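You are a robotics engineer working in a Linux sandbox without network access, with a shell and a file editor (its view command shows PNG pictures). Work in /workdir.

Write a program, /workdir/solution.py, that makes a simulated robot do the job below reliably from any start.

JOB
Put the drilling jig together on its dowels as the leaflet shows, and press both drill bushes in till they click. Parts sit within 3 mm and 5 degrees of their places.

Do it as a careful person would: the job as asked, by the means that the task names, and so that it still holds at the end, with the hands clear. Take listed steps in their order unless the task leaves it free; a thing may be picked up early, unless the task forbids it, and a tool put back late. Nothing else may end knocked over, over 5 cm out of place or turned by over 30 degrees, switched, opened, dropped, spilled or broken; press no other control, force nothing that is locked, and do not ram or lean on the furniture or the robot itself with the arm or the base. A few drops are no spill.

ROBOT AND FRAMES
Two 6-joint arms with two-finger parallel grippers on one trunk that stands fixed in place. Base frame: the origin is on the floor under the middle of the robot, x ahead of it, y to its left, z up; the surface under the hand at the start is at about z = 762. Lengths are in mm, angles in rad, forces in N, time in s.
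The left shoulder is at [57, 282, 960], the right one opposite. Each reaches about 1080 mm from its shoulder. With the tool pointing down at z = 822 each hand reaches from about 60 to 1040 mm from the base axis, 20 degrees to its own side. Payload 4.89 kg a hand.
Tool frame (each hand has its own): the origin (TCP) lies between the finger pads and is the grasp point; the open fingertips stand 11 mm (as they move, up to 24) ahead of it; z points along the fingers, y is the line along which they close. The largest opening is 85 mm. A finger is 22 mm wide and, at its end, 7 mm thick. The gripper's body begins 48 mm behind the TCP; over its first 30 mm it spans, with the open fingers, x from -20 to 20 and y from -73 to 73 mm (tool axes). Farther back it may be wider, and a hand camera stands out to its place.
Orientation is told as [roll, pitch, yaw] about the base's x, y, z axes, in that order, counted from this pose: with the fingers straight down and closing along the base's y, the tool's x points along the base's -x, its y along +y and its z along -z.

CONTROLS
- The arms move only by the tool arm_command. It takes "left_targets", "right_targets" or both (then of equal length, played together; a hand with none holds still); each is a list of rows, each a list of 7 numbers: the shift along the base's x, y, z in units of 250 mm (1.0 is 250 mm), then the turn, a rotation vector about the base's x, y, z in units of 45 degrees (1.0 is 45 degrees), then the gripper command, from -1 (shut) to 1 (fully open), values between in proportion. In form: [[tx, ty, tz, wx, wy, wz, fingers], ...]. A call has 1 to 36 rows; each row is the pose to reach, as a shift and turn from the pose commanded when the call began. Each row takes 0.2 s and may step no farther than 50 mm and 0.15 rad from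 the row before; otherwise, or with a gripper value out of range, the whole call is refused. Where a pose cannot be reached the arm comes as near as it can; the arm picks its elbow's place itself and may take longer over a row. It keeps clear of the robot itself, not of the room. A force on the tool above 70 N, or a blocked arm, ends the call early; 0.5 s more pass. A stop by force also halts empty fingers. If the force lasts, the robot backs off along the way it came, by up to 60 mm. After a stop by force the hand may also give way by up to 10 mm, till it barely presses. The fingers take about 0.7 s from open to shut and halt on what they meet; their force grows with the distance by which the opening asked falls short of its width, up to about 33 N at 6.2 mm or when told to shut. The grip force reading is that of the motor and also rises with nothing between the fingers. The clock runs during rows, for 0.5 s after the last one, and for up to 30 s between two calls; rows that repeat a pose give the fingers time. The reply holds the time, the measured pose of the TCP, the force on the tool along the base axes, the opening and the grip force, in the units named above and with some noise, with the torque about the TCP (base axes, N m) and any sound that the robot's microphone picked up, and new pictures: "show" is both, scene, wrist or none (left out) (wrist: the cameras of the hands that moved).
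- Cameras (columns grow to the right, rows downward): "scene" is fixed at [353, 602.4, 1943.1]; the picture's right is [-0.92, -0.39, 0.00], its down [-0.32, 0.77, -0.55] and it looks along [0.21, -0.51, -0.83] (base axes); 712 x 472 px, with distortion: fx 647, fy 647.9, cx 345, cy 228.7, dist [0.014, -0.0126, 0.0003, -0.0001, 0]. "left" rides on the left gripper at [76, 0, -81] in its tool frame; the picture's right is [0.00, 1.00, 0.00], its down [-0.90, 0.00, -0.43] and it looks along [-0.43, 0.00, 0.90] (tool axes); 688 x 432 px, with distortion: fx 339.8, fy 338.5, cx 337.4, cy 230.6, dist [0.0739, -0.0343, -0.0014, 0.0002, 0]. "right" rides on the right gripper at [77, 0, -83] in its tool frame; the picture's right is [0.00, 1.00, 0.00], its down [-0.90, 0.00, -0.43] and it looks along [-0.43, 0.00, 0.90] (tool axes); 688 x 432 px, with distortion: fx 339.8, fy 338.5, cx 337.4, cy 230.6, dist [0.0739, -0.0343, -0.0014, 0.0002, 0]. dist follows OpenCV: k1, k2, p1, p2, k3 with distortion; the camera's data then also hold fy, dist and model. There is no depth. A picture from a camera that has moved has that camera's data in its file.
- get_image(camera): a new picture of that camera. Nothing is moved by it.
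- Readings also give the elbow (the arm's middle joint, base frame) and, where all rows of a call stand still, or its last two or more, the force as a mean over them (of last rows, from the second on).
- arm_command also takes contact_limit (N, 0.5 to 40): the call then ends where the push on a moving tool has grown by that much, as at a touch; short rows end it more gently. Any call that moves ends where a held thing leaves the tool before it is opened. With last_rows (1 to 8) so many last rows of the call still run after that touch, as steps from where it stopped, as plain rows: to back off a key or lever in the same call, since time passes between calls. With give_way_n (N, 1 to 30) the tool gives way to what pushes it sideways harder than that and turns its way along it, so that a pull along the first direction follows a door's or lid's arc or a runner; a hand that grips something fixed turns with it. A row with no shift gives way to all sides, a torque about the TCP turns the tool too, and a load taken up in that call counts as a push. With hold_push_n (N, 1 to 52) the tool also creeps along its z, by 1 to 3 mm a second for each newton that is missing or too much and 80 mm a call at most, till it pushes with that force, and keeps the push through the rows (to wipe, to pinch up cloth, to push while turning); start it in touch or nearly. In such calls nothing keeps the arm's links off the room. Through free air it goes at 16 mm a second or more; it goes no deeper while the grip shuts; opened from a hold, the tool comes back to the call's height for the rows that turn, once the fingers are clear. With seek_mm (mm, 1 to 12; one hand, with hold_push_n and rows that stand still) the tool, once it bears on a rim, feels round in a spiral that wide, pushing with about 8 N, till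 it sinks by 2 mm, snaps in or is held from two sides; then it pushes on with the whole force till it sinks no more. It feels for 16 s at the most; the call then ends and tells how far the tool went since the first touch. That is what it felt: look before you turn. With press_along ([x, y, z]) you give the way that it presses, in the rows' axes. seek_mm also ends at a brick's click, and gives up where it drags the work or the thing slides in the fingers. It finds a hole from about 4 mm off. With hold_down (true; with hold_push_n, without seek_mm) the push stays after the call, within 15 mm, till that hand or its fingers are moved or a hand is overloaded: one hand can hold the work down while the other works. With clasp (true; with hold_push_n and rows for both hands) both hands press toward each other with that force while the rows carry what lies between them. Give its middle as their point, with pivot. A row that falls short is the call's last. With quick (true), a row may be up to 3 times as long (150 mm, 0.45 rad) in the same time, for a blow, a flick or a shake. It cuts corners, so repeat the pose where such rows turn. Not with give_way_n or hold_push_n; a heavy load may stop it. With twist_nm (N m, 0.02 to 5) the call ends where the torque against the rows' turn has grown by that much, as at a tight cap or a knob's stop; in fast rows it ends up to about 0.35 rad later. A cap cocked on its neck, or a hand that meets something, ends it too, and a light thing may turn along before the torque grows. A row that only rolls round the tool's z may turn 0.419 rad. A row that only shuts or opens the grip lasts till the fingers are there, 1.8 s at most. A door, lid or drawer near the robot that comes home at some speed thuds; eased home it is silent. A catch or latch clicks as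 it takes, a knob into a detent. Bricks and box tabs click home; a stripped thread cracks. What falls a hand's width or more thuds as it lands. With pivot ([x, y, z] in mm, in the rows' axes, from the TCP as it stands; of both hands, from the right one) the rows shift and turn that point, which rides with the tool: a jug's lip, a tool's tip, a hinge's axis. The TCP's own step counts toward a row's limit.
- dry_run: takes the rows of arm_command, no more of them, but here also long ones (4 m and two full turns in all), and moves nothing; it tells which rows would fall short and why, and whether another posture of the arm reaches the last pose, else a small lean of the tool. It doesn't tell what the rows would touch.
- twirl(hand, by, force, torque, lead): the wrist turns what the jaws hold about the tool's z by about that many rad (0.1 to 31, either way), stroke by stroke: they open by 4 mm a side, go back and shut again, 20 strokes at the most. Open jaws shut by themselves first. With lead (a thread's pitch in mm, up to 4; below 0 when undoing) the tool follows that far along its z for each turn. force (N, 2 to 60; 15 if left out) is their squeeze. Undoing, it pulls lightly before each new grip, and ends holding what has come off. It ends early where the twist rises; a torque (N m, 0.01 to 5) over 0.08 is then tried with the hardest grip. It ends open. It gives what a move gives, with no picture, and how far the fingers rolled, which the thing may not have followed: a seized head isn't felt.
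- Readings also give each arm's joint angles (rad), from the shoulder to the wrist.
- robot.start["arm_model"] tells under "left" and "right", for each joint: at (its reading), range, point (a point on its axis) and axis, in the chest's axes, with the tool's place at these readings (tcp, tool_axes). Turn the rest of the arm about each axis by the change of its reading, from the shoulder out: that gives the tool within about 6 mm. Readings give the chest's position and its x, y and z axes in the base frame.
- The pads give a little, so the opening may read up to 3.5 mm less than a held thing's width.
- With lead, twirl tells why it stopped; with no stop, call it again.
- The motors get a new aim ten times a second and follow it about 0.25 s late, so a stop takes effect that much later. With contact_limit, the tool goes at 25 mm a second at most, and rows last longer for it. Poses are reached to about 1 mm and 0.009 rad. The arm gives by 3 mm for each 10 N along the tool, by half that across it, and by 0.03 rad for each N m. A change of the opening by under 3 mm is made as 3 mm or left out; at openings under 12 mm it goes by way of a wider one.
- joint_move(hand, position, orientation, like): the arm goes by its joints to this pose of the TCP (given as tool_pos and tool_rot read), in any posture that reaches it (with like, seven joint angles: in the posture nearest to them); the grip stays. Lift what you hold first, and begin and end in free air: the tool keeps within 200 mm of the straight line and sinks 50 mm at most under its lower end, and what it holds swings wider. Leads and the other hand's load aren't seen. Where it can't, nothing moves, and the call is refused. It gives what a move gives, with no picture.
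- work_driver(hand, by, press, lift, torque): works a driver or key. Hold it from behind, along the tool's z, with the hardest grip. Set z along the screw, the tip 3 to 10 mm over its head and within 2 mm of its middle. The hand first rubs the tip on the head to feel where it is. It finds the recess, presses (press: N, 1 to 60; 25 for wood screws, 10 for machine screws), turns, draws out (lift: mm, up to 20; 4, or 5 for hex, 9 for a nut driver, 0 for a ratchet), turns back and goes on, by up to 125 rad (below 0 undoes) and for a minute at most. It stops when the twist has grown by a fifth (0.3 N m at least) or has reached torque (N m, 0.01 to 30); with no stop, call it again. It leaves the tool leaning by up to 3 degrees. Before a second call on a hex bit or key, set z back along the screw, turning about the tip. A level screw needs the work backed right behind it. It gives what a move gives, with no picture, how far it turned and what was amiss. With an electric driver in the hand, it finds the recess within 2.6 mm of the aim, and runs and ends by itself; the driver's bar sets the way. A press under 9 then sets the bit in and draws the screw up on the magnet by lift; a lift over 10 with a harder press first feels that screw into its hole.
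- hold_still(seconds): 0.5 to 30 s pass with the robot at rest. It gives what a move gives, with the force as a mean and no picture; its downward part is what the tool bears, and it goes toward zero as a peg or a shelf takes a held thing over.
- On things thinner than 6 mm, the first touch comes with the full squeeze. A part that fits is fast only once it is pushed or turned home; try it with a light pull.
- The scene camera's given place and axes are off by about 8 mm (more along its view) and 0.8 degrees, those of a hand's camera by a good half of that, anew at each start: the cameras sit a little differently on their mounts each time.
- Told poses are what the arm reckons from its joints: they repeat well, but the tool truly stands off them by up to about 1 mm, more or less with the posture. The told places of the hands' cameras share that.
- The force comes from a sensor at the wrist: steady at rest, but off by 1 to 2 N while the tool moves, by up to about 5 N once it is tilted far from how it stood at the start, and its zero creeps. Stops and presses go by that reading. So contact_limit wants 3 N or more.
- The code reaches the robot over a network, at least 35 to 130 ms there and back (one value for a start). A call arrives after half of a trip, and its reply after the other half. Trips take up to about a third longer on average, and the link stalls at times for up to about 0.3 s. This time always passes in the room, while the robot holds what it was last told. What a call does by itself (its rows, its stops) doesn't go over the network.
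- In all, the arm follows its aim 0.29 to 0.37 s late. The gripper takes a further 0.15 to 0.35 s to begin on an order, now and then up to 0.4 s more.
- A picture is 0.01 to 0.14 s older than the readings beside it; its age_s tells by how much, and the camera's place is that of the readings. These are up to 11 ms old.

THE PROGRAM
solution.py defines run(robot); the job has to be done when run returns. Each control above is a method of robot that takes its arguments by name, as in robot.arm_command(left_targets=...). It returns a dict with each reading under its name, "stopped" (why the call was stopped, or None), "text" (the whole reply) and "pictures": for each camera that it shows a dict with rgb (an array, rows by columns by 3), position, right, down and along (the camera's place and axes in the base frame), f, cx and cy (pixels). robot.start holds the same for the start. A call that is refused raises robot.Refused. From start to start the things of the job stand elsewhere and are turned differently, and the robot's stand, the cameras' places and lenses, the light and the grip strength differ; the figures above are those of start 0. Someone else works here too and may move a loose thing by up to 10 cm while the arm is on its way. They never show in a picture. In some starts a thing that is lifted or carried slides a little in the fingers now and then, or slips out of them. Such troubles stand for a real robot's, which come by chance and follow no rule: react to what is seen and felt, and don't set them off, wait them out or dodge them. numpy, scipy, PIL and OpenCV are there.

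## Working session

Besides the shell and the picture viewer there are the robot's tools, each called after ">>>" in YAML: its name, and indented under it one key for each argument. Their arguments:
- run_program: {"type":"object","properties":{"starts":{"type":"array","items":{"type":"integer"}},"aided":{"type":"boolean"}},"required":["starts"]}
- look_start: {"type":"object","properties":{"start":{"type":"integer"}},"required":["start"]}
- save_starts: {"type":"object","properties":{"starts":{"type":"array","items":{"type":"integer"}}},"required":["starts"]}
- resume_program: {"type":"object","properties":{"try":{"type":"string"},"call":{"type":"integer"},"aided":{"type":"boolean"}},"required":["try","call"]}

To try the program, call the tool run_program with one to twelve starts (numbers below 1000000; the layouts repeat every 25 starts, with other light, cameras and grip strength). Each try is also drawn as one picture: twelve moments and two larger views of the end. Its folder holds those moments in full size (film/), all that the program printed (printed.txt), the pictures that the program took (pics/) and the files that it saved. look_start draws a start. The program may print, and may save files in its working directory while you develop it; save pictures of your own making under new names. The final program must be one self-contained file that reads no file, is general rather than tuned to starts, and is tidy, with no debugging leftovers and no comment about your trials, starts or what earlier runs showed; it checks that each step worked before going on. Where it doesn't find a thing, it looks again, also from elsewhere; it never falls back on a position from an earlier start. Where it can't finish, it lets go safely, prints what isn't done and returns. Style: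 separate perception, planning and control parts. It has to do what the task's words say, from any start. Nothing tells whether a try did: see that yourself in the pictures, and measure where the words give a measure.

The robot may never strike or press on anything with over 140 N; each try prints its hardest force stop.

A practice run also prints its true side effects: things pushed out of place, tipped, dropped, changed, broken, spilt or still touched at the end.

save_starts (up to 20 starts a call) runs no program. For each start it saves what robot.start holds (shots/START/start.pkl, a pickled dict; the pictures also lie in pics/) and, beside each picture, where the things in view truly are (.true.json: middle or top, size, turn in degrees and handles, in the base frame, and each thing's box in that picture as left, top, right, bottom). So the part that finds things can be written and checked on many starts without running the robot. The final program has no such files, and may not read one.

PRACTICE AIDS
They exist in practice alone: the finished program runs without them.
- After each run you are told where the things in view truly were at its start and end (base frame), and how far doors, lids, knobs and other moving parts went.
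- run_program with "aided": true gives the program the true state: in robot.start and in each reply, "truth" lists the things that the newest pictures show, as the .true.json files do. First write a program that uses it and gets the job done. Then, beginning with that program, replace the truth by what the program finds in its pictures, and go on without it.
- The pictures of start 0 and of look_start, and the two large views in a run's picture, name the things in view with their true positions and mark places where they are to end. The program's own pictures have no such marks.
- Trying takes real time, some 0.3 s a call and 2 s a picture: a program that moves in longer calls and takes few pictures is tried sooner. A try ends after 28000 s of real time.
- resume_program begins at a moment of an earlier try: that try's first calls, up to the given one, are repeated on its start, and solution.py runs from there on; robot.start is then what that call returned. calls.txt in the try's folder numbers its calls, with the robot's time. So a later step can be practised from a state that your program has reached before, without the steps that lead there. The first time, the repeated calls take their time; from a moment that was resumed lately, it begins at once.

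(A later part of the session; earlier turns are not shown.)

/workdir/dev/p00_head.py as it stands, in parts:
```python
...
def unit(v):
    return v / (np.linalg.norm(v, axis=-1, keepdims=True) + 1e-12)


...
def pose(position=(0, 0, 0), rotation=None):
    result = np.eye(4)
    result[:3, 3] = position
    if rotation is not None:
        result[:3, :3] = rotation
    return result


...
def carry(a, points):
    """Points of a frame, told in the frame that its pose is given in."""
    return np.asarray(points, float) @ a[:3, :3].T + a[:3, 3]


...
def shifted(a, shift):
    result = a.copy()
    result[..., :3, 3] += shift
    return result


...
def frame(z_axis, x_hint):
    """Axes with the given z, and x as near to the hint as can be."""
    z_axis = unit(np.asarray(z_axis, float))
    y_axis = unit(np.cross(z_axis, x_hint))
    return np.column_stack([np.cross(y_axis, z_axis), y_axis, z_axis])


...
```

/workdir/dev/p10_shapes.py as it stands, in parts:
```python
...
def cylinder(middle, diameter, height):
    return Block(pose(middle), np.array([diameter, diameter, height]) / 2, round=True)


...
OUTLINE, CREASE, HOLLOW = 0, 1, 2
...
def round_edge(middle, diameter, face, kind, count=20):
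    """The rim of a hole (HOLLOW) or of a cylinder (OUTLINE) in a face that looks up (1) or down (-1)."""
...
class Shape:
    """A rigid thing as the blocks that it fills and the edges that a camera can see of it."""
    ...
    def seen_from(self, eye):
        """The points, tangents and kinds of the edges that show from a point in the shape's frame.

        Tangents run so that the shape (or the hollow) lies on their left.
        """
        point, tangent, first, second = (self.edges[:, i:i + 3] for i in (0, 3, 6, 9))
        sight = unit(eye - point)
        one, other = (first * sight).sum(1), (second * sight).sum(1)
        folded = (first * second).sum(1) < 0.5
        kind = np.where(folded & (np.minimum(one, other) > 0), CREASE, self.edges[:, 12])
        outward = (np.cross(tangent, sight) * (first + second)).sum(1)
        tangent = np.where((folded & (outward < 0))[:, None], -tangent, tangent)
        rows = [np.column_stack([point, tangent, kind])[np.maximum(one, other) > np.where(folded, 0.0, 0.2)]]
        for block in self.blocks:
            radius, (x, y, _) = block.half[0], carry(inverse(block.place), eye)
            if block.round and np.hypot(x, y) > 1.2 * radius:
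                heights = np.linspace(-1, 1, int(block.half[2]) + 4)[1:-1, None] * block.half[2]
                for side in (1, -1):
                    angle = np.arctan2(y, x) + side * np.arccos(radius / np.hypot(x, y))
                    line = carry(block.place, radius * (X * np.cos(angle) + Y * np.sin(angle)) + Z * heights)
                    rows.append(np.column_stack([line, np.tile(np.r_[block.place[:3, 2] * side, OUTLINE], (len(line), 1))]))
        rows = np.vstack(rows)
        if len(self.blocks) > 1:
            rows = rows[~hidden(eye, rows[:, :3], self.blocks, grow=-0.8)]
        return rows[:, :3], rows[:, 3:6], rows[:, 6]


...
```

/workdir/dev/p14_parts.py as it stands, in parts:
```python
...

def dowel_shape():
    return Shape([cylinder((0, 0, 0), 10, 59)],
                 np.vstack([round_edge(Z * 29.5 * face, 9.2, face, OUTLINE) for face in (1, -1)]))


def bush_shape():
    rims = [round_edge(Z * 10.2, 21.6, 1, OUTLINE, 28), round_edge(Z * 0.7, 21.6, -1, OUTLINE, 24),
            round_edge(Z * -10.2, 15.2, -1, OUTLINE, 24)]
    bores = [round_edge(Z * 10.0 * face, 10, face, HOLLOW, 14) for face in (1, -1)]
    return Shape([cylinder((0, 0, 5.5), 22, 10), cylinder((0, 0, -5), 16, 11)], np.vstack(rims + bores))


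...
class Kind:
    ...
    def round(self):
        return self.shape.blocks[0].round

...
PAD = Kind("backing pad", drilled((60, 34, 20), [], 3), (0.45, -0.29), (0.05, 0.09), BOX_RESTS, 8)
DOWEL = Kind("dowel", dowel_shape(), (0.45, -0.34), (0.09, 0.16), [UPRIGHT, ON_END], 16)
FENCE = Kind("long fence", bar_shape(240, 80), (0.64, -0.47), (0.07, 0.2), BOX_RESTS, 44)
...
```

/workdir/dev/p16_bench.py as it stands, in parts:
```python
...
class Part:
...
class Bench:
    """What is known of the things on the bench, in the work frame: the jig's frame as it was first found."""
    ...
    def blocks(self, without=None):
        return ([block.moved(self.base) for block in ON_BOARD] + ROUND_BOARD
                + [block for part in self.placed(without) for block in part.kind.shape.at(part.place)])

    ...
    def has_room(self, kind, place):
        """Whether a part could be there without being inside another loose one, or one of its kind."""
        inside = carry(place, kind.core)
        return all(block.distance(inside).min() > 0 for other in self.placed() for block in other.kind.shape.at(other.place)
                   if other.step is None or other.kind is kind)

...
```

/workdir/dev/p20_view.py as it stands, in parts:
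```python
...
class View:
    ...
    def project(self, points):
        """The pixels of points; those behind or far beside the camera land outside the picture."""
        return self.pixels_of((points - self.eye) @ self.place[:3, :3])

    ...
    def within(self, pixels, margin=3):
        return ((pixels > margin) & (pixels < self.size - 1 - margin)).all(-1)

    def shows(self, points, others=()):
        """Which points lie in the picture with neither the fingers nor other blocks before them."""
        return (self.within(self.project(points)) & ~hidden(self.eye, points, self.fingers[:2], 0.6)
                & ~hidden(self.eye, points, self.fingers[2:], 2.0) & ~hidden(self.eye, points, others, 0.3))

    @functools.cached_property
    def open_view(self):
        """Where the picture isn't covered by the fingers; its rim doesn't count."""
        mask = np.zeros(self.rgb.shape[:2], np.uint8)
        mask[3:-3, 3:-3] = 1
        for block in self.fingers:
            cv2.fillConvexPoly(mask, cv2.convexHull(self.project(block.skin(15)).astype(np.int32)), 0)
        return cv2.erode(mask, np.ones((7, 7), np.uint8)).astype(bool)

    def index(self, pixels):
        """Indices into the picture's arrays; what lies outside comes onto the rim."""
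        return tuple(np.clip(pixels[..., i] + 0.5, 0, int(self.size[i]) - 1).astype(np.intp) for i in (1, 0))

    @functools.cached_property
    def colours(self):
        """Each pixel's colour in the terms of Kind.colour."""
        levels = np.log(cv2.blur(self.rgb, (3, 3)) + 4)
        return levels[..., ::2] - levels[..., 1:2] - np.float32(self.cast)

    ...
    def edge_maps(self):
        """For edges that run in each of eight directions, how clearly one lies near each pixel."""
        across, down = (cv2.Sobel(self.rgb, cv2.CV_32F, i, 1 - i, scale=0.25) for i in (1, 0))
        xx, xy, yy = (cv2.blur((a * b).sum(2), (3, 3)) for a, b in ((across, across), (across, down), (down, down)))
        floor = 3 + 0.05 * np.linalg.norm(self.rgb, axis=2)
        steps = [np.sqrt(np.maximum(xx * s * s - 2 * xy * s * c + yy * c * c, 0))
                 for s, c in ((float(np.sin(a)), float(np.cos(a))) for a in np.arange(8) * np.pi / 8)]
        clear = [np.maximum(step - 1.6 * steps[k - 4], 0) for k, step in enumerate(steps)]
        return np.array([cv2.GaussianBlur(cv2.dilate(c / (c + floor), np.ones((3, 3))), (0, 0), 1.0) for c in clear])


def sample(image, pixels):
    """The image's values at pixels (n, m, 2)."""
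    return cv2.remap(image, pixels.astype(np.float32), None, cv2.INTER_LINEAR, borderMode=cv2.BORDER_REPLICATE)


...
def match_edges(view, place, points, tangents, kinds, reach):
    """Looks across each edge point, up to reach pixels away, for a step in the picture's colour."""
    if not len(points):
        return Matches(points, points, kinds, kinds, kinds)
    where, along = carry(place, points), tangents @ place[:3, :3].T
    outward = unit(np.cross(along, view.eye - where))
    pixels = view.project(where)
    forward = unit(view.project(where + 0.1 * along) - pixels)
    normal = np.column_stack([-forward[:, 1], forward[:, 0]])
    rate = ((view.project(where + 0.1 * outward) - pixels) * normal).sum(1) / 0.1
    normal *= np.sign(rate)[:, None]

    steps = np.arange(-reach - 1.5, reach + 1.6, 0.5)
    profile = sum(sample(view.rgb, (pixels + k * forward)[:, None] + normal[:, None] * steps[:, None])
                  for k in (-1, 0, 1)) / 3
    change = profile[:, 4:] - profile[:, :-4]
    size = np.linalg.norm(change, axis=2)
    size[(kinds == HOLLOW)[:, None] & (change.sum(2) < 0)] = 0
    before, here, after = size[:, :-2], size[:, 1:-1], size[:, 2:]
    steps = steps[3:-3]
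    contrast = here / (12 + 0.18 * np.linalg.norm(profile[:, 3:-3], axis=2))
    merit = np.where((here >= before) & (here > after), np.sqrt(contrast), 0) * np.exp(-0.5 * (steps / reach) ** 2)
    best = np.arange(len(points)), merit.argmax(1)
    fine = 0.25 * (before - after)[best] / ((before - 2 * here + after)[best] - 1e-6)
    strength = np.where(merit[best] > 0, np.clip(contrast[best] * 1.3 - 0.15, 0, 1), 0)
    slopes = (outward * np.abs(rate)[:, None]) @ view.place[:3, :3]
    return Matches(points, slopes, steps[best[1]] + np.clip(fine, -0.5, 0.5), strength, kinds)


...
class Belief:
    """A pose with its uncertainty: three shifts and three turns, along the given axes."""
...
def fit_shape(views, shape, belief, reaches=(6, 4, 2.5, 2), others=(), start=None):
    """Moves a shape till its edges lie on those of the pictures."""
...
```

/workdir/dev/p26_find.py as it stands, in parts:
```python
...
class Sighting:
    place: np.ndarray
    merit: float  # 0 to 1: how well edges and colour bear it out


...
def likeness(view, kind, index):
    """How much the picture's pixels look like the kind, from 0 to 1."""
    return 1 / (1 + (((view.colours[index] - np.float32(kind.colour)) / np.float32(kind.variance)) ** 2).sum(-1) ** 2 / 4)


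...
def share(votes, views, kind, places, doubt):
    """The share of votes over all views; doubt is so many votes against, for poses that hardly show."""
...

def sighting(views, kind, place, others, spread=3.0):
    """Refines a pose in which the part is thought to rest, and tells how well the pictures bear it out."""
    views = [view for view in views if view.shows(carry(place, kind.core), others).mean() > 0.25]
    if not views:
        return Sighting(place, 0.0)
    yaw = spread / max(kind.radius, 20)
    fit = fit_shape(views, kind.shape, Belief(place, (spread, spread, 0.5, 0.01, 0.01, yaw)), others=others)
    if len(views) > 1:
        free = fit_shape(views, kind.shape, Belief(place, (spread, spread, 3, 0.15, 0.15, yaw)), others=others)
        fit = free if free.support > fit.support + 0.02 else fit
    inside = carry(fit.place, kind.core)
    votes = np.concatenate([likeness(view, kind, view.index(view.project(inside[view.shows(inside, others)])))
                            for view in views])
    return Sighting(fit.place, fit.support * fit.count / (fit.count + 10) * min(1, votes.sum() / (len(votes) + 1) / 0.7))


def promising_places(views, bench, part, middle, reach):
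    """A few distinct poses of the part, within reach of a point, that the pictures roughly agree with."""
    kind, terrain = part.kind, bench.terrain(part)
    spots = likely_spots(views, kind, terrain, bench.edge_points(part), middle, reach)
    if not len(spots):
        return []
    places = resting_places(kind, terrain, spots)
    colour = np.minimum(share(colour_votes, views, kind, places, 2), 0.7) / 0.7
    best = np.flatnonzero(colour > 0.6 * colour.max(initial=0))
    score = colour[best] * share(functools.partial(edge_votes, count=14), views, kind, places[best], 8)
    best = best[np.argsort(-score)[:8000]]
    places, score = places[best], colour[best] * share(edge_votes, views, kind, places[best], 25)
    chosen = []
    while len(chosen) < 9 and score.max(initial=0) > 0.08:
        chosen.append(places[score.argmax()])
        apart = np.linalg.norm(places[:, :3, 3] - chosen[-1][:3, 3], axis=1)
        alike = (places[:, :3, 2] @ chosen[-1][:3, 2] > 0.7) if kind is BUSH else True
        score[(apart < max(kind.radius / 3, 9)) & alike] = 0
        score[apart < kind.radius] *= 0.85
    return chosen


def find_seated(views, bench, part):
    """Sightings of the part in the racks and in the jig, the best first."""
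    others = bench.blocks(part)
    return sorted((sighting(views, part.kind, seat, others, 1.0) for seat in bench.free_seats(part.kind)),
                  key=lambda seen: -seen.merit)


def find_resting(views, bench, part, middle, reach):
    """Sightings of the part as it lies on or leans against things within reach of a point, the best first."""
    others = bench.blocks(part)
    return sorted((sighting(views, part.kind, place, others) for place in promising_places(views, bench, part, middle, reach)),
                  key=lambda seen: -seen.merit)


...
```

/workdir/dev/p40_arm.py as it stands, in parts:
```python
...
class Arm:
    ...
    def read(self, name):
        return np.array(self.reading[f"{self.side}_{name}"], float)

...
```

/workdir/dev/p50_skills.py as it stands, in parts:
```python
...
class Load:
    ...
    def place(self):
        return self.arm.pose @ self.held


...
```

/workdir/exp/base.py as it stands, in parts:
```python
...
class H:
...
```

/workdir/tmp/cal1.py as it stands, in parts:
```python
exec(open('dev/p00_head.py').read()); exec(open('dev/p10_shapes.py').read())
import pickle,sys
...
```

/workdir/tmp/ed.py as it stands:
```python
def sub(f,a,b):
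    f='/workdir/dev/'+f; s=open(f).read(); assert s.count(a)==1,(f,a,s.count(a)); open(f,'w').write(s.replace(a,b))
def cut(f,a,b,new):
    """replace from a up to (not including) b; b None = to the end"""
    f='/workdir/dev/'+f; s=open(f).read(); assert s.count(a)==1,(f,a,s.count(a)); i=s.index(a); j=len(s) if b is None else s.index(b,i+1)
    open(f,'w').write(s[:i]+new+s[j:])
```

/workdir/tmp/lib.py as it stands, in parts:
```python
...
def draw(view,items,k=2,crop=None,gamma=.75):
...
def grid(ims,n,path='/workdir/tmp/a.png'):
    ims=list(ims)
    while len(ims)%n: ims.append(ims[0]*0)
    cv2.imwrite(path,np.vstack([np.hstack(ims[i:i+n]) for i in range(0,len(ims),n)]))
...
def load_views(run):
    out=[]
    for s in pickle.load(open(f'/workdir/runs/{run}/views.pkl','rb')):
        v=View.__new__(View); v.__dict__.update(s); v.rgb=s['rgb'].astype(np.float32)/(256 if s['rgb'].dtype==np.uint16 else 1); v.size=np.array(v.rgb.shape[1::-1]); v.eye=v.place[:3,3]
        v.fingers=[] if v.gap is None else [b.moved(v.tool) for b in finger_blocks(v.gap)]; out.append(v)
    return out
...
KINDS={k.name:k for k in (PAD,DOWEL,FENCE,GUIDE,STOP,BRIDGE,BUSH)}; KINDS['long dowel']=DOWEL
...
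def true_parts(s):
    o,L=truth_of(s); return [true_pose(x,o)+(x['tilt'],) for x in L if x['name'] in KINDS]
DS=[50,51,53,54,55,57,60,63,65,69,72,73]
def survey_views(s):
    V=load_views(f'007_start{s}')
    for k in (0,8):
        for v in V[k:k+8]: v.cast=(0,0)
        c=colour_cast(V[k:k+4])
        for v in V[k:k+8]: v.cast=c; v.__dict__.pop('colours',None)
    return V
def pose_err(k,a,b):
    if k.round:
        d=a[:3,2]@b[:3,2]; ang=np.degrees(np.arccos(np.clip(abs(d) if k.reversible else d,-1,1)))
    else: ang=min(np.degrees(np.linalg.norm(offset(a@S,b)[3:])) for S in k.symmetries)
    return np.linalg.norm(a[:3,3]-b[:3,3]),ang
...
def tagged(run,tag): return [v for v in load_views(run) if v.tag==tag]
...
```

```bash
cd /workdir && awk '/STEP 8 try 0/,/STEP 9 try 0/' runs/011_start3/log.txt | cut -c1-190 | grep -v "stock\|aligned"; awk '/STEP 11 try 0/,/STEP 11 try 2/' runs/011_start3/log.txt | cut -c1-190
```

```text
STEP 8 try 0 t 679
  take long fence right lean 0 skew 0 cost 0.5 merit 0.81 [-0.0  0.5  0.1  0.0 -0.2 -0.1] at [ 125.0 -186.0   -9.0] TRUE[-1.5 -0.2  0.4] T0
   gap 26.0 F [ 1.5 -0.4  0.4] off [-0.0  0.3  0.0 -0.3  0.0 -0.2]
   held sup 0.83 n 56 [ 6.5  0.0  0.0 -0.6] TRUE[-0.2  6.6  0.3] T0  home True lean 0
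   held sup 0.88 n 56 [ 0.0 -0.0  0.0  0.2] TRUE[-1.0  6.3 -0.3] T1  home True lean 1
   jig sup 0.90 n 252 [ 0.1  0.1  0.0 -0.0  0.0  0.1]
   down h 43.8 [1.0 0.1] F [ 0.8 -0.1  1.5] LIM TRUE[ 0.8  8.0 44.0] T0
   SEEK h 43.4 [ 0.8 -1.3] F [0.6 0.0 5.6] went [0.6, -1.7, 0.0] TRUE[ 0.8  6.0 44.0] T0
   down h 43.8 [0.7 0.7] F [ 1.0 -0.7  2.1] LIM TRUE[ 0.8  8.0 44.0] T0
   SEEK h 43.3 [ 0.7 -2.2] F [0.6 0.4 6.7] went [0.5, -2.0, 0.0] TRUE[ 0.8  6.0 44.0] T1
   held sup 0.87 n 56 [ 0.0 -0.0  0.1 -0.0] TRUE[-0.9  7.2  0.5] T0  home True lean 0
   jig sup 0.87 n 253 [-0.0 -0.1 -0.0 -0.0 -0.0 -0.0]
   down h 43.5 [0.0 0.4] F [ 0.7 -0.3  1.0] LIM TRUE[-0.2  8.0 44.0] T0
   SEEK h 43.2 [-0.4  2.6] F [ 0.6 -1.3  6.8] went [-0.6, 2.4, 0.0] TRUE[-0.2 10.0 44.0] T1
   down h 43.5 [1.0 0.6] F [ 1.1 -0.2  2.1] LIM TRUE[ 0.8  8.0 44.0] T0
   SEEK h 43.2 [1.0 3.0] F [ 0.8 -1.4  6.9] went [-0.2, 2.3, 0.0] TRUE[ 0.8 10.0 44.0] T0
   held sup 0.88 n 56 [-0.0 -0.0  0.0 -0.0] TRUE[-1.0  6.2 -0.3] T0  home True lean 0
   jig sup 0.89 n 253 [ 0.1  0.2 -0.0 -0.0  0.0  0.0]
   down h 43.6 [0.8 0.6] F [ 1.0 -0.2  1.1] LIM TRUE[ 0.8  9.0 44.0] T0
   SEEK h 43.2 [-0.5 -0.0] F [ 1.2 -0.4  5.3] went [-0.5, -0.2, -0.1] TRUE[-0.2  8.0 44.0] T0
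   down h 43.4 [1.1 0.3] F [ 1.4 -0.7  1.1] LIM TRUE[ 0.8  8.0 44.0] T0
   SEEK h 43.1 [-0.9 -0.4] F [ 1.5 -0.9  4.7] went [-1.1, -0.8, 0.0] TRUE[-1.2  8.0 44.0] T0
TROUBLE the long fence doesn't go in
STEP 8 try 1 t 865
  spot long fence 0.68 [  8.0 -25.0  25.0] [1.0 0.0 0.0]
  take long fence right lean 45 skew 0 cost 10.6 merit 0.38 [ 0.0  0.3  0.1  0.0 -0.0 -0.1] at [  8.0 -25.0  25.0] TRUE[-1.3 22.8  0.6] T90
   gap 30.0 F [-0.8 -0.5 -0.4] off [-0.1 -0.0 -0.5 -0.0 -0.1  0.0]
   held sup 0.97 n 76 [ 0.1  0.1 -0.1  0.0] TRUE[ -1.1  -0.8 -22.6] T90 TOUCHED home False lean 45
   held sup 0.97 n 76 [ 0.0  0.0 -0.0  0.1] TRUE[ -1.1  -1.6 -22.6] T90 TOUCHED home False lean 45
   held sup 0.97 n 76 [ 0.0 -0.0 -0.0  0.1] TRUE[ -1.5  -1.1 -22.6] T90 TOUCHED home False lean 45
   held sup 0.97 n 76 [ 0.0 -0.0 -0.0  0.1] TRUE[ -1.3  -0.8 -22.4] T90 TOUCHED home False lean 45
TROUBLE the long fence can't be brought to its place
STEP 8 try 2 t 934
  take long fence right lean 60 skew 0 cost 2.9 merit 0.57 [-0.0 -1.2  1.5 -0.1  0.1  0.2] at [  80.0 -260.0  118.0] TRUE[ -2.5   0.1 -22.2] T90
   gap 26.0 F [ 1.9 -0.7  0.7] off [-0.4 -0.3  0.2 -0.1 -0.1  0.1]
   held sup 0.75 n 66 [11.4 -0.1  9.7  3.0] TRUE[-0.1  6.8  2.3] T179  home True lean 30
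   held sup 0.76 n 66 [ 0.2 -0.0 -0.4 -0.3] TRUE[-1.1  7.1  2.2] T177  home True lean 27
   jig sup 0.88 n 528 [ 0.5 -0.5 -0.0 -0.0  0.0 -0.1]
   down h 41.3 [ 0.2 -0.2] F [0.6 0.7 0.8] LIM TRUE[-1.2  7.0 44.0] T180
   more h 41.4 [ 1.0 -0.4] F [-0.2  0.7  1.3] LIM TRUE[-0.2  7.0 44.0] T180
   press 8 h 1.5 [0.9 0.1] F [1.1 0.0 0.7] LIM TRUE[-25.5   7.0  10.0] T92
   press 28 h 0.6 [ 3.9 -0.0] F [ 8.6  0.3 20.4]  TRUE[-24.5   7.0  11.0] T100
   jig sup 0.68 n 372 [-0.2 -0.0 -0.0 -0.0  0.0  0.0]
   check 0.36 n 89 [-0.0 -0.7 -0.0  0.1  0.0 -0.1] TRUE[-26.5   7.0  10.0] T90
STEP 9 try 0 t 1011
STEP 11 try 0 t 1123
  take bush bridge right lean 11 skew -0.2 cost 2.9 merit 0.87 [-0.9 -0.6 -0.1  0.1 -0.3  0.1] at [-101.0 -128.0  -18.0] TRUE[-0.4  0.8 -0.2] T0
   gap 0.0 F [ 2.5 -1.0  1.3] off [ 1.1 -0.8 -9.0  0.3  0.2  0.4]
TROUBLE the fingers didn't close on the bush bridge as they should
STEP 11 try 1 t 1147
  stock bush bridge 0.06 [-101.0 -129.0  -18.0]
  stock drill bush 0.01 [ -40.0 -220.0  -14.0]
  stock drill bush 0.6 [-162.0 -207.0  -26.0]
  spot bush bridge 0.8 [ -79.0 -128.0  -18.0] [-0.0  0.0  1.0]
  spot drill bush 0.64 [ -20.0 -220.0  -13.0] [-0.0  0.0  1.0]
TROUBLE the bush bridge can't be grasped where it lies
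STEP 11 try 2 t 1158
```

```bash
cd /workdir && cat > tmp/t12.py <<'EOF'
from lib import *
A=load_views('011_start0')
i=[k for k,v in enumerate(A) if v.tag=='take' and v.items[0][0]=='dowel'][1]
print([v.tag for v in A[i-4:i+6]])
pl=A[i].items[0][1]
ims=[]
for v in A[i-3:i+1]:
    ims.append(draw(v,[(DOWEL.shape,pl)],3,(pl[:3,3],65)))
    s=sighting([v],DOWEL,pl,[],1.5); f=fit_shape([v],DOWEL.shape,Belief(pl,(1.5,1.5,.5,.01,.01,.05)))
    print(s.merit,f.support,f.count,v.colours[v.index(v.project(carry(pl,DOWEL.core)))].T)
for g in ((193,-127,-28),(63,-130,-12)):
    V=[v for v in A[i+1:] if v.tag=='survey' and v.shows(np.array([g],float)).all()]
    for v in V[:2]: ims.append(draw(v,[(DOWEL.shape,pose(g,frame(Y,X)))],3,(g,65)))
grid(ims,4)
EOF
cd tmp && python t12.py
```

```text
['take', 'survey', 'survey', 'survey', 'take', 'survey', 'survey', 'survey', 'take', 'held']
0.38246741215235563 0.5523748811505739 82 [[ 0.372  0.353  0.381  0.353  0.362  0.381  0.352]
 [-0.29  -0.227 -0.293 -0.249 -0.247 -0.299 -0.215]]
0.24222799537732975 0.41612173702802985 92 [[ 0.35   0.369  0.365  0.363  0.387  0.368  0.348]
 [-0.221 -0.227 -0.258 -0.221 -0.241 -0.267 -0.196]]
0.30467927208188317 0.5073074745076154 92 [[ 0.342  0.356  0.362  0.355  0.362  0.36   0.338]
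 [-0.183 -0.183 -0.232 -0.201 -0.207 -0.236 -0.175]]
0.3618366671952021 0.4737987796193397 91 [[ 0.387  0.346  0.391  0.352  0.356  0.388  0.344]
 [-0.288 -0.201 -0.294 -0.206 -0.215 -0.286 -0.187]]
```

View /workdir/tmp/a.png

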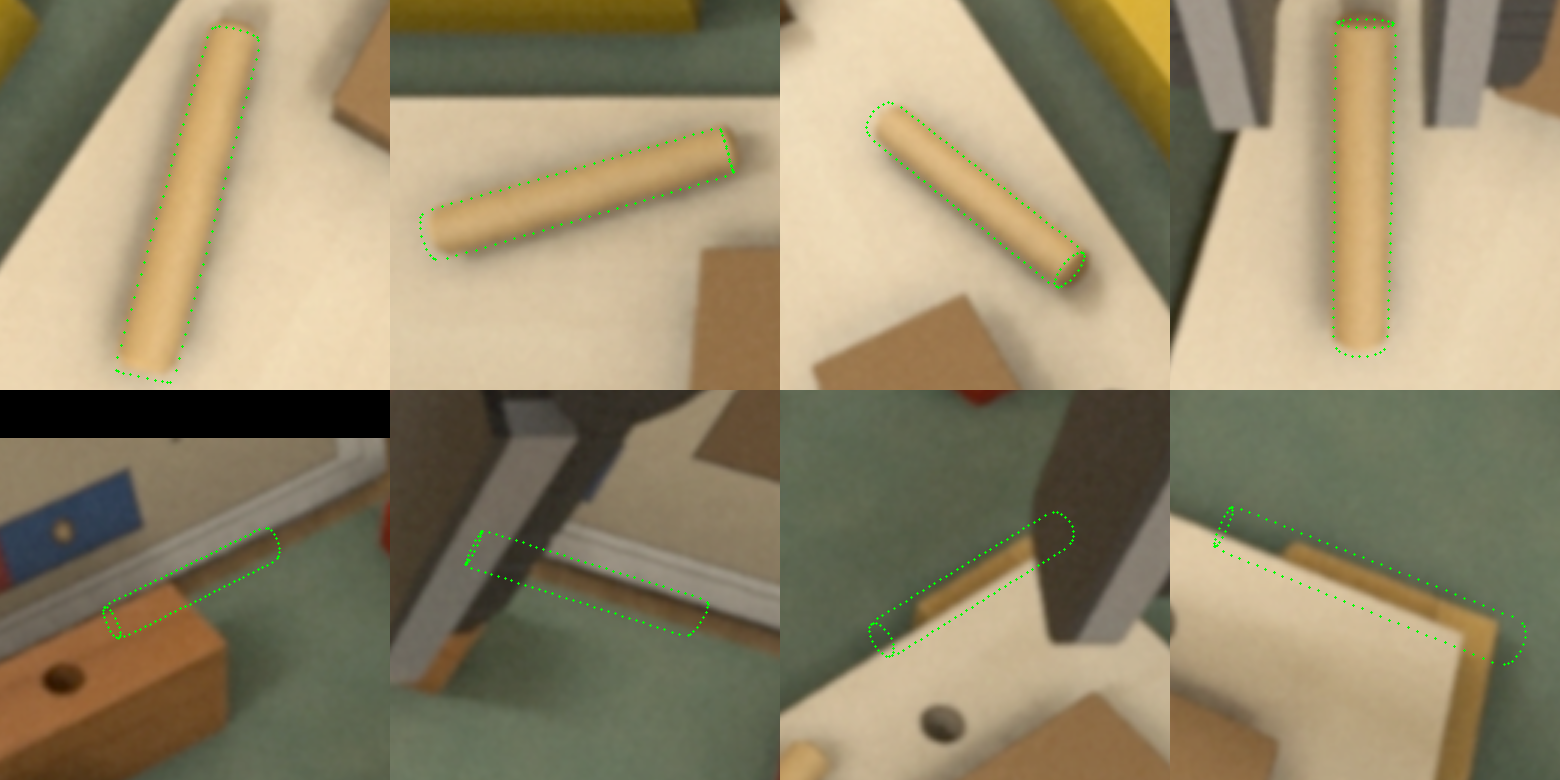

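```bash
cd /workdir && awk '/STEP 5 try 0/,/STEP 6 try 0/' runs/011_start15/log.txt | cut -c1-170 | head -12; python - <<'EOF'
import re,glob,collections
S=collections.defaultdict(list); J=[]; H=collections.defaultdict(list)
for d in sorted(glob.glob('runs/011_start*')+glob.glob('runs/010_start*')):
    for l in open(d+'/log.txt'):
        w=l.split()
        if not w: continue
        if w[0]=='STEP': st=int(w[1]); k='pad' if st<2 else 'dowel' if st<8 else 'bush' if st>11 else st
        if w[0]=='check': S[k].append(float(w[1]))
        if w[0]=='jig': J.append(float(w[2]))
        if w[0]=='held': H[k].append(float(w[2]))
for k,v in S.items(): print(k,sorted(v)[:8],max(v),len(v),'held',sorted(H[k])[:6],max(H[k]))
print(sorted(J)[:12])
EOF
cat tmp/t11.py tmp/fake.py
```

```text
STEP 5 try 0 t 514
  take dowel left lean 0 skew 0 cost 0.3 merit 0.35 [ 0.8 -0.4  0.0 -0.0  0.0 -0.0] at [-53.0 237.0   6.0] TRUE[-0.8  2.2  0.2] T0
TROUBLE the dowel isn't where it was
STEP 5 try 1 t 526
  stock short guide 0.85 [ 91.0 299.0  -9.0]
  spot dowel 0.57 [-53.0 238.0   5.0] [-0.0  0.0  1.0]
  take dowel left lean 0 skew 0 cost 0.3 merit 0.37 [ 0.6  1.0 -0.0 -0.1  0.0 -0.0] at [-53.0 279.0   6.0] TRUE[-0.2  0.4  0.2] T0
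   gap 9.9 F [ 0.5 -0.2  0.6] off [ 0.2  0.1  0.3 -0.1  0.0 -0.0]
   held sup 0.82 n 58 [ 0.1  0.0  0.3 -0.3] TRUE[-0.5  0.3  1.1] T0  home True lean 0
   jig sup 0.75 n 732 [-0.2 -0.1 -0.2 -0.0 -0.0  0.0]
   aligned [ 0.1 -0.3 17.8 -0.1 -0.0  0.1] entry [0.0 0.0]
   down h 8.7 [ 0.6 -0.2] F [ 1.0 -0.3  1.0] LIM TRUE[-0.5  0.0  9.0] T0
pad [0.9, 0.92, 0.93, 0.93, 0.93, 0.93, 0.94, 0.95] 0.97 16 held [0.29, 0.3, 0.41, 0.71, 0.76, 0.77] 0.94
dowel [0.59, 0.62, 0.64, 0.64, 0.66, 0.68, 0.69, 0.72] 0.89 38 held [0.44, 0.5, 0.57, 0.57, 0.63, 0.68] 0.98
8 [0.36, 0.82, 0.89] 0.89 3 held [0.51, 0.57, 0.75, 0.76, 0.77, 0.83] 0.97
9 [0.87, 0.93, 0.94] 0.94 3 held [0.88, 0.88, 0.95] 0.95
10 [0.82, 0.89, 0.92] 0.92 3 held [0.87, 0.88, 0.88, 0.9] 0.9
11 [0.84, 0.87] 0.87 2 held [0.83, 0.92] 0.92
bush [0.77, 0.8, 0.88, 0.93] 0.93 4 held [0.68, 0.7, 0.72, 0.72] 0.72
[0.05, 0.3, 0.51, 0.52, 0.54, 0.57, 0.64, 0.65, 0.66, 0.68, 0.68, 0.68]
exec(open('/workdir/tmp/lib.py').read())
t=time.time()
for k in (PAD,DOWEL,FENCE,GUIDE,STOP,BRIDGE,BUSH): print(k.name,len(grasps_of(k).costs),round(time.time()-t,1),end='; ')
print([len(p) for p in hand_points(30)])
def desc(m): 
    return f"{'LR'[m.hand]}{np.degrees(np.arccos(min(1,-m.tool[2,2]))):.0f}"+(f"sk{m.skew}" if m.skew else "")
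for s in [int(a) for a in sys.argv[1:]] or range(25):
    o,_=truth_of(s); st=start_of(s); K=[Kinematics(st,x) for x in ('left','right')]
    for k in K: k.origin=pose(o)
    B=Bench(); P=[x for x in true_parts(s) if x[0] is not DOWEL]
    for p,sl in zip(B.parts[8:],DOWEL_SLOTS): p.place=pose(sl)
    for k,pl,_ in P: next(p for p in B.parts if p.kind is k and p.place is None).place=pl
    out=[]; t=time.time()
    for step,(kind,_) in enumerate(STEPS):
        txt=kind.name.split()[-1][:2]+':'
        for n in range(4):
            route,m=plan_step(B,K,[p for p in B.parts if p.kind is kind and p.step is None],step)
            if m.cost==np.inf: txt+='NONE'; break
            held=inverse(m.tool)@m.place
            if m.skew:
                tp=pose(Z*tip_ahead(m.width)); held=tp@pose(rotation=turn(X*m.skew))@inverse(tp)@held
            q=route.putting(m.hand,held,m.width)
            txt+=desc(m)+(f'({m.cost:.1f})' if n==0 and m.cost>1.5 else '')+('' if q.home and desc(q)==desc(m) else '>'+desc(q)[1:])
            if q.cost==np.inf: txt+='STUCK'; break
            route.part.place=q.place
            if q.home: break
            txt+=f'@{q.place[0,3]:.0f},{q.place[1,3]:.0f},{q.place[2,3]:.0f};'
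        route.part.place=B.goal(step); route.part.step=step; out.append(txt)
    print(s,f'{time.time()-t:.0f}s',*out,flush=True)
# kinematic stand-in for the robot: checks row limits, blank pictures
class Refused(Exception): pass
class Fake:
    Refused=Refused
    def __init__(s,n):
        s.start=start_of(n); s.r=dict(s.start); s.t=0
        s.T={k:pose(s.start[k+'_tool_pos'],Rotation.from_euler('xyz',s.start[k+'_tool_rot']).as_matrix()@DOWN) for k in ('left','right')}
        s.M={k:inverse(s.T[k])@told_place(s.start['pictures'][k]) for k in s.T}
    def arm_command(s,left_targets=None,right_targets=None,**o):
        k='left' if left_targets else 'right'; rows=np.array(left_targets or right_targets); assert len(rows)<=36
        last=T0=s.T[k]
        for r in rows:
            T=pose(T0[:3,3]+r[:3]*250,turn(r[3:6]*np.pi/4)@T0[:3,:3]); d=offset(last,T); last=T
            assert np.linalg.norm(d[:3])<50 and np.linalg.norm(d[3:])<.15,d
        s.T[k]=T; s.t+=.2*len(rows)+.5; s.r=dict(s.r)
        s.r.update({k+'_tool_pos':T[:3,3],k+'_tool_rot':Rotation.from_matrix(T[:3,:3]@DOWN).as_euler('xyz'),k+'_finger_gap':(r[6]+1)*42.5,'stopped':None,'time_s':s.t,'text':''}); return s.r
    def get_image(s,camera):
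        p=dict(s.start['pictures'][camera]); C=s.T[camera]@s.M[camera]; p.update(position=C[:3,3],right=C[:3,0],down=C[:3,1],along=C[:3,2]); return {'pictures':{camera:p}}
```

```bash
cd /workdir && cat > tmp/t12.py <<'EOF'
from lib import *
def prof(h,r):
    return Shape([cylinder((0,0,0),10,2*h)],np.vstack([round_edge(Z*z*f,d,f,OUTLINE,40) for f in (1,-1) for z,d in ((h,10),(30,r))]))
A=load_views('011_start0')
i=[k for k,v in enumerate(A) if v.tag=='take' and v.items[0][0]=='dowel'][1]
pl=A[i].items[0][1]; sh=prof(28.5,7)
f=fit_shape(A[i-3:i+1],sh,Belief(pl,(2,2,.3,.01,.01,.05))); print(f.support)
ims=[]
for v,e in ((A[i],1),(A[i],-1),(A[i-2],1),(A[i-2],-1)):
    ims.append(draw(v,[(sh,f.place)],10,(carry(f.place,Z*27*e),20)))
for run,k in (('011_start13',3),('011_start15',3),('011_start7',4),('011_start19',4)):
    v=tagged(run,'check')[k]; pl=v.items[0][1]
    f=fit_shape([v],sh,Belief(pl,(1,1,.3,.02,.02,.05))); print(f.support)
    ims.append(draw(v,[(sh,f.place)],10,(carry(f.place,Z*27*np.sign(f.place[2,2])),20)))
grid(ims,4)
EOF
cd tmp && python t12.py
```

```text
0.42591379254121386
0.6884546927522346
0.6080850249835705
0.590261858049855
0.5652250702935326
```

View /workdir/tmp/a.png

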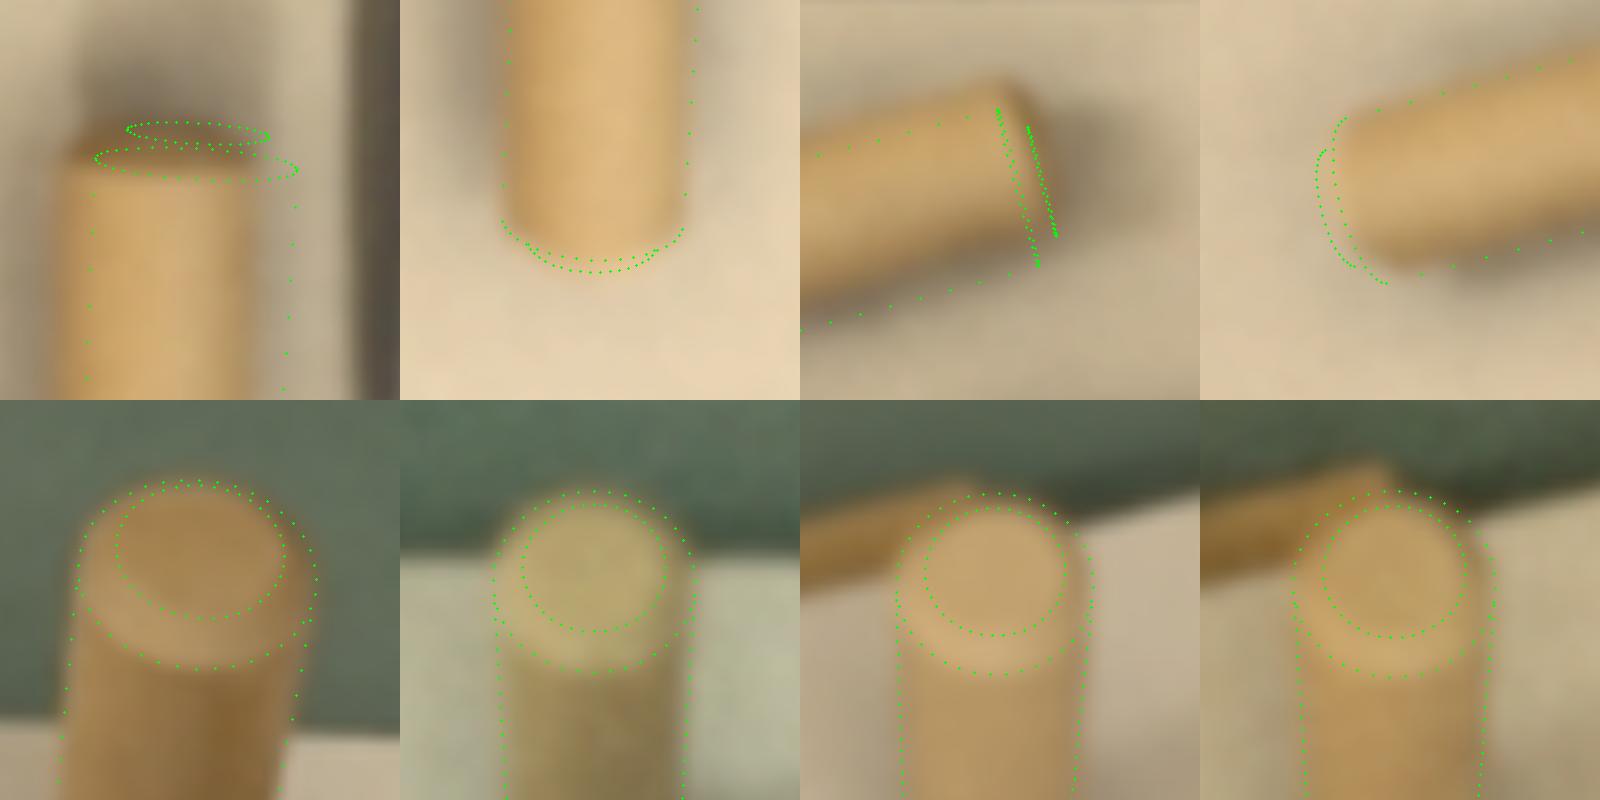

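```bash
cd /workdir && cp -r dev dev_bak1 && cat > tmp/t13.py <<'EOF'
# survey evaluation: true merits, errors, best ghosts
from lib import *
import collections,multiprocessing as mp
def one(s):
    V=[v for v in survey_views(s)]; V=V[4:8]+V[12:16]
    B=Bench(); T=[x for x in true_parts(s) if x[0] is not DOWEL]+[(DOWEL,pose(sl),0) for sl in DOWEL_SLOTS]
    for k,pl,_ in T: next(p for p in B.parts if p.kind is k and p.place is None).place=pl
    out=[]
    for p in B.parts:
        if p.place is None: continue
        true=p.place; p.place=None
        if p.kind is DOWEL:
            x=sighting(V,DOWEL,true,B.blocks(p),1.0); out.append(('rack',x.merit,*pose_err(DOWEL,true,x.place),s))
            if p is B.parts[-1]:
                p.place=true; q=Part(DOWEL); G=[g for g in find_resting(V,B,q,np.zeros(3),1000) if B.has_room(DOWEL,g.place)]
                out.append(('ghost dowel',G[0].merit if G else 0,0,0,s))
        else:
            S=[g for g in find_seated(V,B,p)+find_resting(V,B,p,np.zeros(3),1000) if B.has_room(p.kind,g.place)]; S.sort(key=lambda x:-x.merit)
            out.append((p.kind.name,S[0].merit,*pose_err(p.kind,true,S[0].place),s) if S else (p.kind.name,0,99,99,s))
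            G=[g for g in S if pose_err(p.kind,true,g.place)[0]>p.kind.radius]
            out.append(('ghost '+p.kind.name,G[0].merit if G else 0,0,0,s))
        p.place=true
    return out
R=collections.defaultdict(list)
with mp.Pool(2) as P:
    for o in P.map(one,DS):
        for r in o: R[r[0]].append(r[1:])
for k,v in sorted(R.items()):
    v=np.array(v)
    if k.startswith('ghost'): print(k,np.sort(v[:,0])[::-1][:5].round(2))
    else: print(k,'merit',np.sort(v[:,0])[:4].round(2),np.median(v[:,0]).round(2),'err',np.median(v[:,1]).round(1),[(int(r[3]),round(r[1],1),round(r[2],1)) for r in v.tolist() if r[1]>2 or r[2]>4])
EOF
cd tmp && time OMP_NUM_THREADS=1 python t13.py
```

```text
backing pad merit [0.45 0.56 0.56 0.59] 0.76 err 0.6 []
bush bridge merit [0.79 0.82 0.83 0.85] 0.87 err 0.4 []
drill bush merit [0.55 0.57 0.57 0.62] 0.7 err 0.6 [(50, 1.0, 94.2), (51, 0.5, 4.1), (55, 1.1, 92.4), (57, 0.6, 76.1)]
end stop merit [0.6  0.68 0.82 0.88] 0.91 err 0.4 []
ghost backing pad [0.39 0.39 0.39 0.37 0.37]
ghost bush bridge [0.19 0.19 0.18 0.18 0.16]
ghost dowel [0.68 0.62 0.53 0.53 0.52]
ghost drill bush [0.49 0.38 0.31 0.3  0.3 ]
ghost end stop [0.14 0.   0.   0.   0.  ]
ghost long fence [0.25 0.19 0.14 0.14 0.12]
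ghost short guide [0.25 0.21 0.21 0.19 0.19]
long fence merit [0.7  0.86 0.88 0.89] 0.91 err 0.3 []
rack merit [0.48 0.52 0.53 0.53] 0.62 err 0.6 [(53, 2.0, 3.8)]
short guide merit [0.8  0.84 0.87 0.88] 0.89 err 0.4 []
real	1m52.495s
user	3m27.254s
sys	0m6.168s
```

```bash
cd /workdir && python - <<'EOF'
exec(open('/workdir/tmp/ed.py').read())
cut('p14_parts.py','def dowel_shape():','def bush_shape():','''def dowel_shape():
    rims = [round_edge(Z * height * face, diameter, face, OUTLINE, 14) for face in (1, -1) for height, diameter in ((28.3, 10), (30, 7))]
    for rim, normal in zip(rims, itertools.cycle((slice(6, 9), slice(9, 12)))):
        rim[:, normal] = unit(rim[:, 6:9] + rim[:, 9:12])  # both rims border on the chamfer
    return Shape([cylinder((0, 0, 0), 10, 60)], np.vstack(rims))


''')
sub('p10_shapes.py','''        folded = (first * second).sum(1) < 0.5
''','''        fold = (first * second).sum(1)
        folded, faint = fold < 0.9, (fold > 0.5) & (fold < 0.9) & (np.minimum(one, other) > 0)
''')
sub('p10_shapes.py','[np.maximum(one, other) > np.where(folded, 0.0, 0.2)]]','[(np.maximum(one, other) > np.where(folded, 0.0, 0.2)) & ~faint]]')
sub('p10_shapes.py','np.linspace(-1, 1, int(block.half[2]) + 4)[1:-1, None] * block.half[2]','np.linspace(-1, 1, int(block.half[2]) + 2)[:, None] * (block.half[2] - 1.5)')
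EOF
cd tmp; sed -i 's/^with mp.Pool/if len(sys.argv)>1: DS=DS[::2]\nwith mp.Pool/' t13.py; cat > t14.py <<'EOF'
# close views: support and error for takes / checks / helds of run 011
from lib import *
import re,collections
R=collections.defaultdict(list)
for s in (0,7,13,15,19):
    A=load_views(f'011_start{s}')
    for v in A:
        if v.tag in('take','check'):
            k=KINDS[v.items[0][0]]; pl=v.items[0][1]
            rack=k is DOWEL and pl[1,3]>180
            f=fit_shape([v],k.shape,Belief(pl,(1.5,1.5,.5,.01,.01,1.5/max(k.radius,20))),others=ON_BOARD)
            R[k.name,v.tag].append((f.support,*(f.place-pl)[:3,3]))
            if k is DOWEL and v.tag=='take':
                g=fit_shape([v],k.shape,Belief(shifted(pl,(0,21,0)),(1.5,1.5,.5,.01,.01,.05)),others=ON_BOARD); R['none',''].append((g.support,0,0,0))
for k,v in sorted(R.items()):
    v=np.array(v); print(k,np.sort(v[:,0])[:3].round(2),np.median(v[:,0]).round(2),v[:,0].max().round(2),'shift',v[:,1:].mean(0).round(2),v[:,1:].std(0).round(2))
EOF
python t14.py; cd ..; python - <<'EOF'
exec(open('/workdir/tmp/ed.py').read())
sub('p20_view.py','''    @functools.cached_property
    def edge_maps(self):''','''    @functools.cached_property
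    def vivid(self):
        """The picture with its colours strengthened, so that a change of colour counts for more than a shadow."""
        return 2.4 * self.rgb - 1.4 * self.rgb.mean(2, keepdims=True)

    @functools.cached_property
    def edge_maps(self):''')
sub('p20_view.py','cv2.Sobel(self.rgb,','cv2.Sobel(self.vivid,')
sub('p20_view.py','np.linalg.norm(self.rgb, axis=2)','np.linalg.norm(self.vivid, axis=2)')
sub('p20_view.py','sum(sample(view.rgb,','sum(sample(view.vivid,')
EOF
cd tmp; python t14.py
```

```text
('backing pad', 'check') [0.92 0.93 0.94] 0.96 0.97 shift [ 0.03 -0.   -0.04] [0.03 0.03 0.11]
('backing pad', 'take') [0.67 0.68 0.8 ] 0.87 0.91 shift [ 0.12  0.04 -0.23] [0.07 0.1  0.09]
('bush bridge', 'check') [0.72 0.76] 0.74 0.76 shift [ 0.03 -0.   -0.06] [0.02 0.01 0.  ]
('bush bridge', 'take') [0.88 0.93] 0.9 0.93 shift [ 0.19 -0.04 -0.18] [0.12 0.07 0.13]
('dowel', 'check') [0.59 0.62 0.64] 0.82 0.93 shift [ 0.33 -0.02  0.02] [0.3  0.17 0.04]
('dowel', 'take') [0.44 0.49 0.5 ] 0.68 0.83 shift [0.24 0.09 0.03] [0.23 0.57 0.04]
('drill bush', 'check') [0.69 0.74 0.8 ] 0.77 0.86 shift [ 0.02  0.06 -0.02] [0.04 0.03 0.06]
('drill bush', 'take') [0.76 0.81 0.82] 0.82 0.83 shift [-0.02  0.    0.04] [0.02 0.01 0.02]
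('end stop', 'check') [0.68 0.76] 0.72 0.76 shift [ 0.19 -0.01 -0.3 ] [0.04 0.   0.02]
('end stop', 'take') [0.9  0.97] 0.93 0.97 shift [ 0.04  0.03 -0.12] [0.06 0.02 0.12]
('long fence', 'check') [0.63 0.72] 0.68 0.72 shift [-0.02 -0.16 -0.28] [0.01 0.6  0.04]
('long fence', 'take') [0.63 0.67 0.73] 0.89 0.95 shift [-0.    0.01 -0.  ] [0.02 0.08 0.1 ]
('none', '') [0.   0.01 0.01] 0.15 0.33 shift [0. 0. 0.] [0. 0. 0.]
('short guide', 'check') [0.7  0.79] 0.75 0.79 shift [ 0.   -0.12 -0.28] [0.   0.09 0.05]
('short guide', 'take') [0.89 0.95] 0.92 0.95 shift [ 0.05  0.01 -0.06] [0.06 0.02 0.08]
('backing pad', 'check') [0.95 0.95 0.96] 0.97 0.98 shift [ 0.01  0.03 -0.13] [0.07 0.03 0.1 ]
('backing pad', 'take') [0.76 0.8  0.81] 0.91 0.96 shift [ 0.11  0.03 -0.2 ] [0.1  0.15 0.11]
('bush bridge', 'check') [0.76 0.8 ] 0.78 0.8 shift [-0.03 -0.01 -0.06] [0.03 0.   0.01]
('bush bridge', 'take') [0.89 0.95] 0.92 0.95 shift [ 0.09 -0.01 -0.09] [0.09 0.03 0.1 ]
('dowel', 'check') [0.81 0.83 0.85] 0.92 0.97 shift [ 0.43 -0.02  0.01] [0.27 0.18 0.04]
('dowel', 'take') [0.47 0.5  0.54] 0.67 0.9 shift [ 0.28 -0.03  0.03] [0.22 0.42 0.05]
('drill bush', 'check') [0.74 0.75 0.83] 0.79 0.85 shift [ 0.02  0.06 -0.  ] [0.05 0.03 0.07]
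('drill bush', 'take') [0.77 0.81 0.83] 0.82 0.89 shift [-0.01 -0.01  0.04] [0.   0.01 0.02]
('end stop', 'check') [0.74 0.78] 0.76 0.78 shift [ 0.14 -0.02 -0.25] [0.04 0.01 0.04]
('end stop', 'take') [0.94 0.97] 0.96 0.97 shift [ 0.04  0.03 -0.11] [0.05 0.02 0.11]
('long fence', 'check') [0.67 0.73] 0.7 0.73 shift [ 0.02 -0.16 -0.15] [0.01 0.14 0.01]
('long fence', 'take') [0.74 0.79 0.9 ] 0.93 0.98 shift [ 0.02 -0.05  0.03] [0.05 0.13 0.17]
('none', '') [0.   0.   0.02] 0.14 0.32 shift [0. 0. 0.] [0. 0. 0.]
('short guide', 'check') [0.73 0.8 ] 0.77 0.8 shift [-0.   -0.17 -0.32] [0.   0.11 0.06]
('short guide', 'take') [0.93 0.97] 0.95 0.97 shift [ 0.03  0.02 -0.04] [0.07 0.05 0.12]
```

```bash
cd /workdir && python - <<'EOF'
exec(open('/workdir/tmp/ed.py').read())
cut('p26_find.py','def sighting(views','def promising_places','''def sighting(views, kind, place, others, spread=3.0):
    """Refines a pose in which the part is thought to rest, and tells how well the pictures bear it out."""
    views = [view for view in views if view.shows(carry(place, kind.core), others).mean() > 0.25]
    if not views:
        return Sighting(place, 0.0, 0.0)

    def fitted(near, rise, tip):
        belief = Belief(near, (spread, spread, rise, tip, tip, spread / max(kind.radius, 20)))
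        return fit_shape(views, kind.shape, belief, others=others)

    def better(fit, other):
        return other if other.support > fit.support + 0.02 else fit

    fit = fitted(place, 0.5, 0.01)
    if len(views) > 1:
        fit = better(fit, fitted(place, 3, 0.15))
    along = fit.place[:3, 2 if kind.round else 0]
    if kind.radius > 25 and abs(along[2]) < 0.7 and fit.support > 0.25:  # its sides don't tell where its ends are
        slides = np.arange(-0.4, 0.4, 1.5 / kind.radius) * kind.radius
        places = np.array([shifted(fit.place, along * slide) for slide in slides])
        best = share(functools.partial(edge_votes, count=400), views, kind, places, 25).argmax()
        if abs(slides[best]) > 2:
            fit = better(fit, fitted(places[best], 0.5, 0.01))
    inside = carry(fit.place, kind.core)
    votes = np.concatenate([likeness(view, kind, view.index(view.project(inside[view.shows(inside, others)])))
                            for view in views])
    support = fit.support * fit.count / (fit.count + 10)
    return Sighting(fit.place, support, support * min(1, votes.sum() / (len(votes) + 1) / 0.7))


''')
sub('p26_find.py','''    merit: float  # 0 to 1: how well edges and colour bear it out''','''    support: float  # 0 to 1: how well the edges bear it out
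    merit: float    # the same for edges and colour together''')
sub('p14_parts.py','(0.45, -0.34), (0.09, 0.16)','(0.42, -0.32), (0.1, 0.16)')
EOF
cd tmp && time OMP_NUM_THREADS=1 python t13.py
```

```text
backing pad merit [0.48 0.57 0.6  0.64] 0.79 err 0.6 []
bush bridge merit [0.82 0.84 0.85 0.86] 0.89 err 0.4 []
drill bush merit [0.57 0.59 0.63 0.63] 0.72 err 0.6 [(50, 1.0, 94.2), (51, 0.5, 4.1), (55, 1.1, 92.3), (57, 0.6, 76.1)]
end stop merit [0.62 0.76 0.81 0.87] 0.91 err 0.5 []
ghost backing pad [0.41 0.41 0.41 0.4  0.4 ]
ghost bush bridge [0.2  0.19 0.19 0.19 0.19]
ghost dowel [0.77 0.75 0.7  0.66 0.56]
ghost drill bush [0.5  0.44 0.36 0.3  0.29]
ghost end stop [0.27 0.21 0.14 0.   0.  ]
ghost long fence [0.22 0.16 0.14 0.12 0.  ]
ghost short guide [0.24 0.22 0.2  0.17 0.17]
long fence merit [0.81 0.87 0.91 0.91] 0.92 err 0.3 []
rack merit [0.45 0.45 0.5  0.5 ] 0.6 err 0.3 [(50, 2.1, 7.2), (51, 1.4, 6.7), (54, 1.7, 6.2), (57, 2.0, 6.2), (65, 0.9, 4.0), (69, 1.7, 6.2), (72, 1.6, 6.9)]
short guide merit [0.8  0.82 0.9  0.91] 0.91 err 0.4 []
real	1m57.453s
user	3m37.733s
sys	0m4.649s
```

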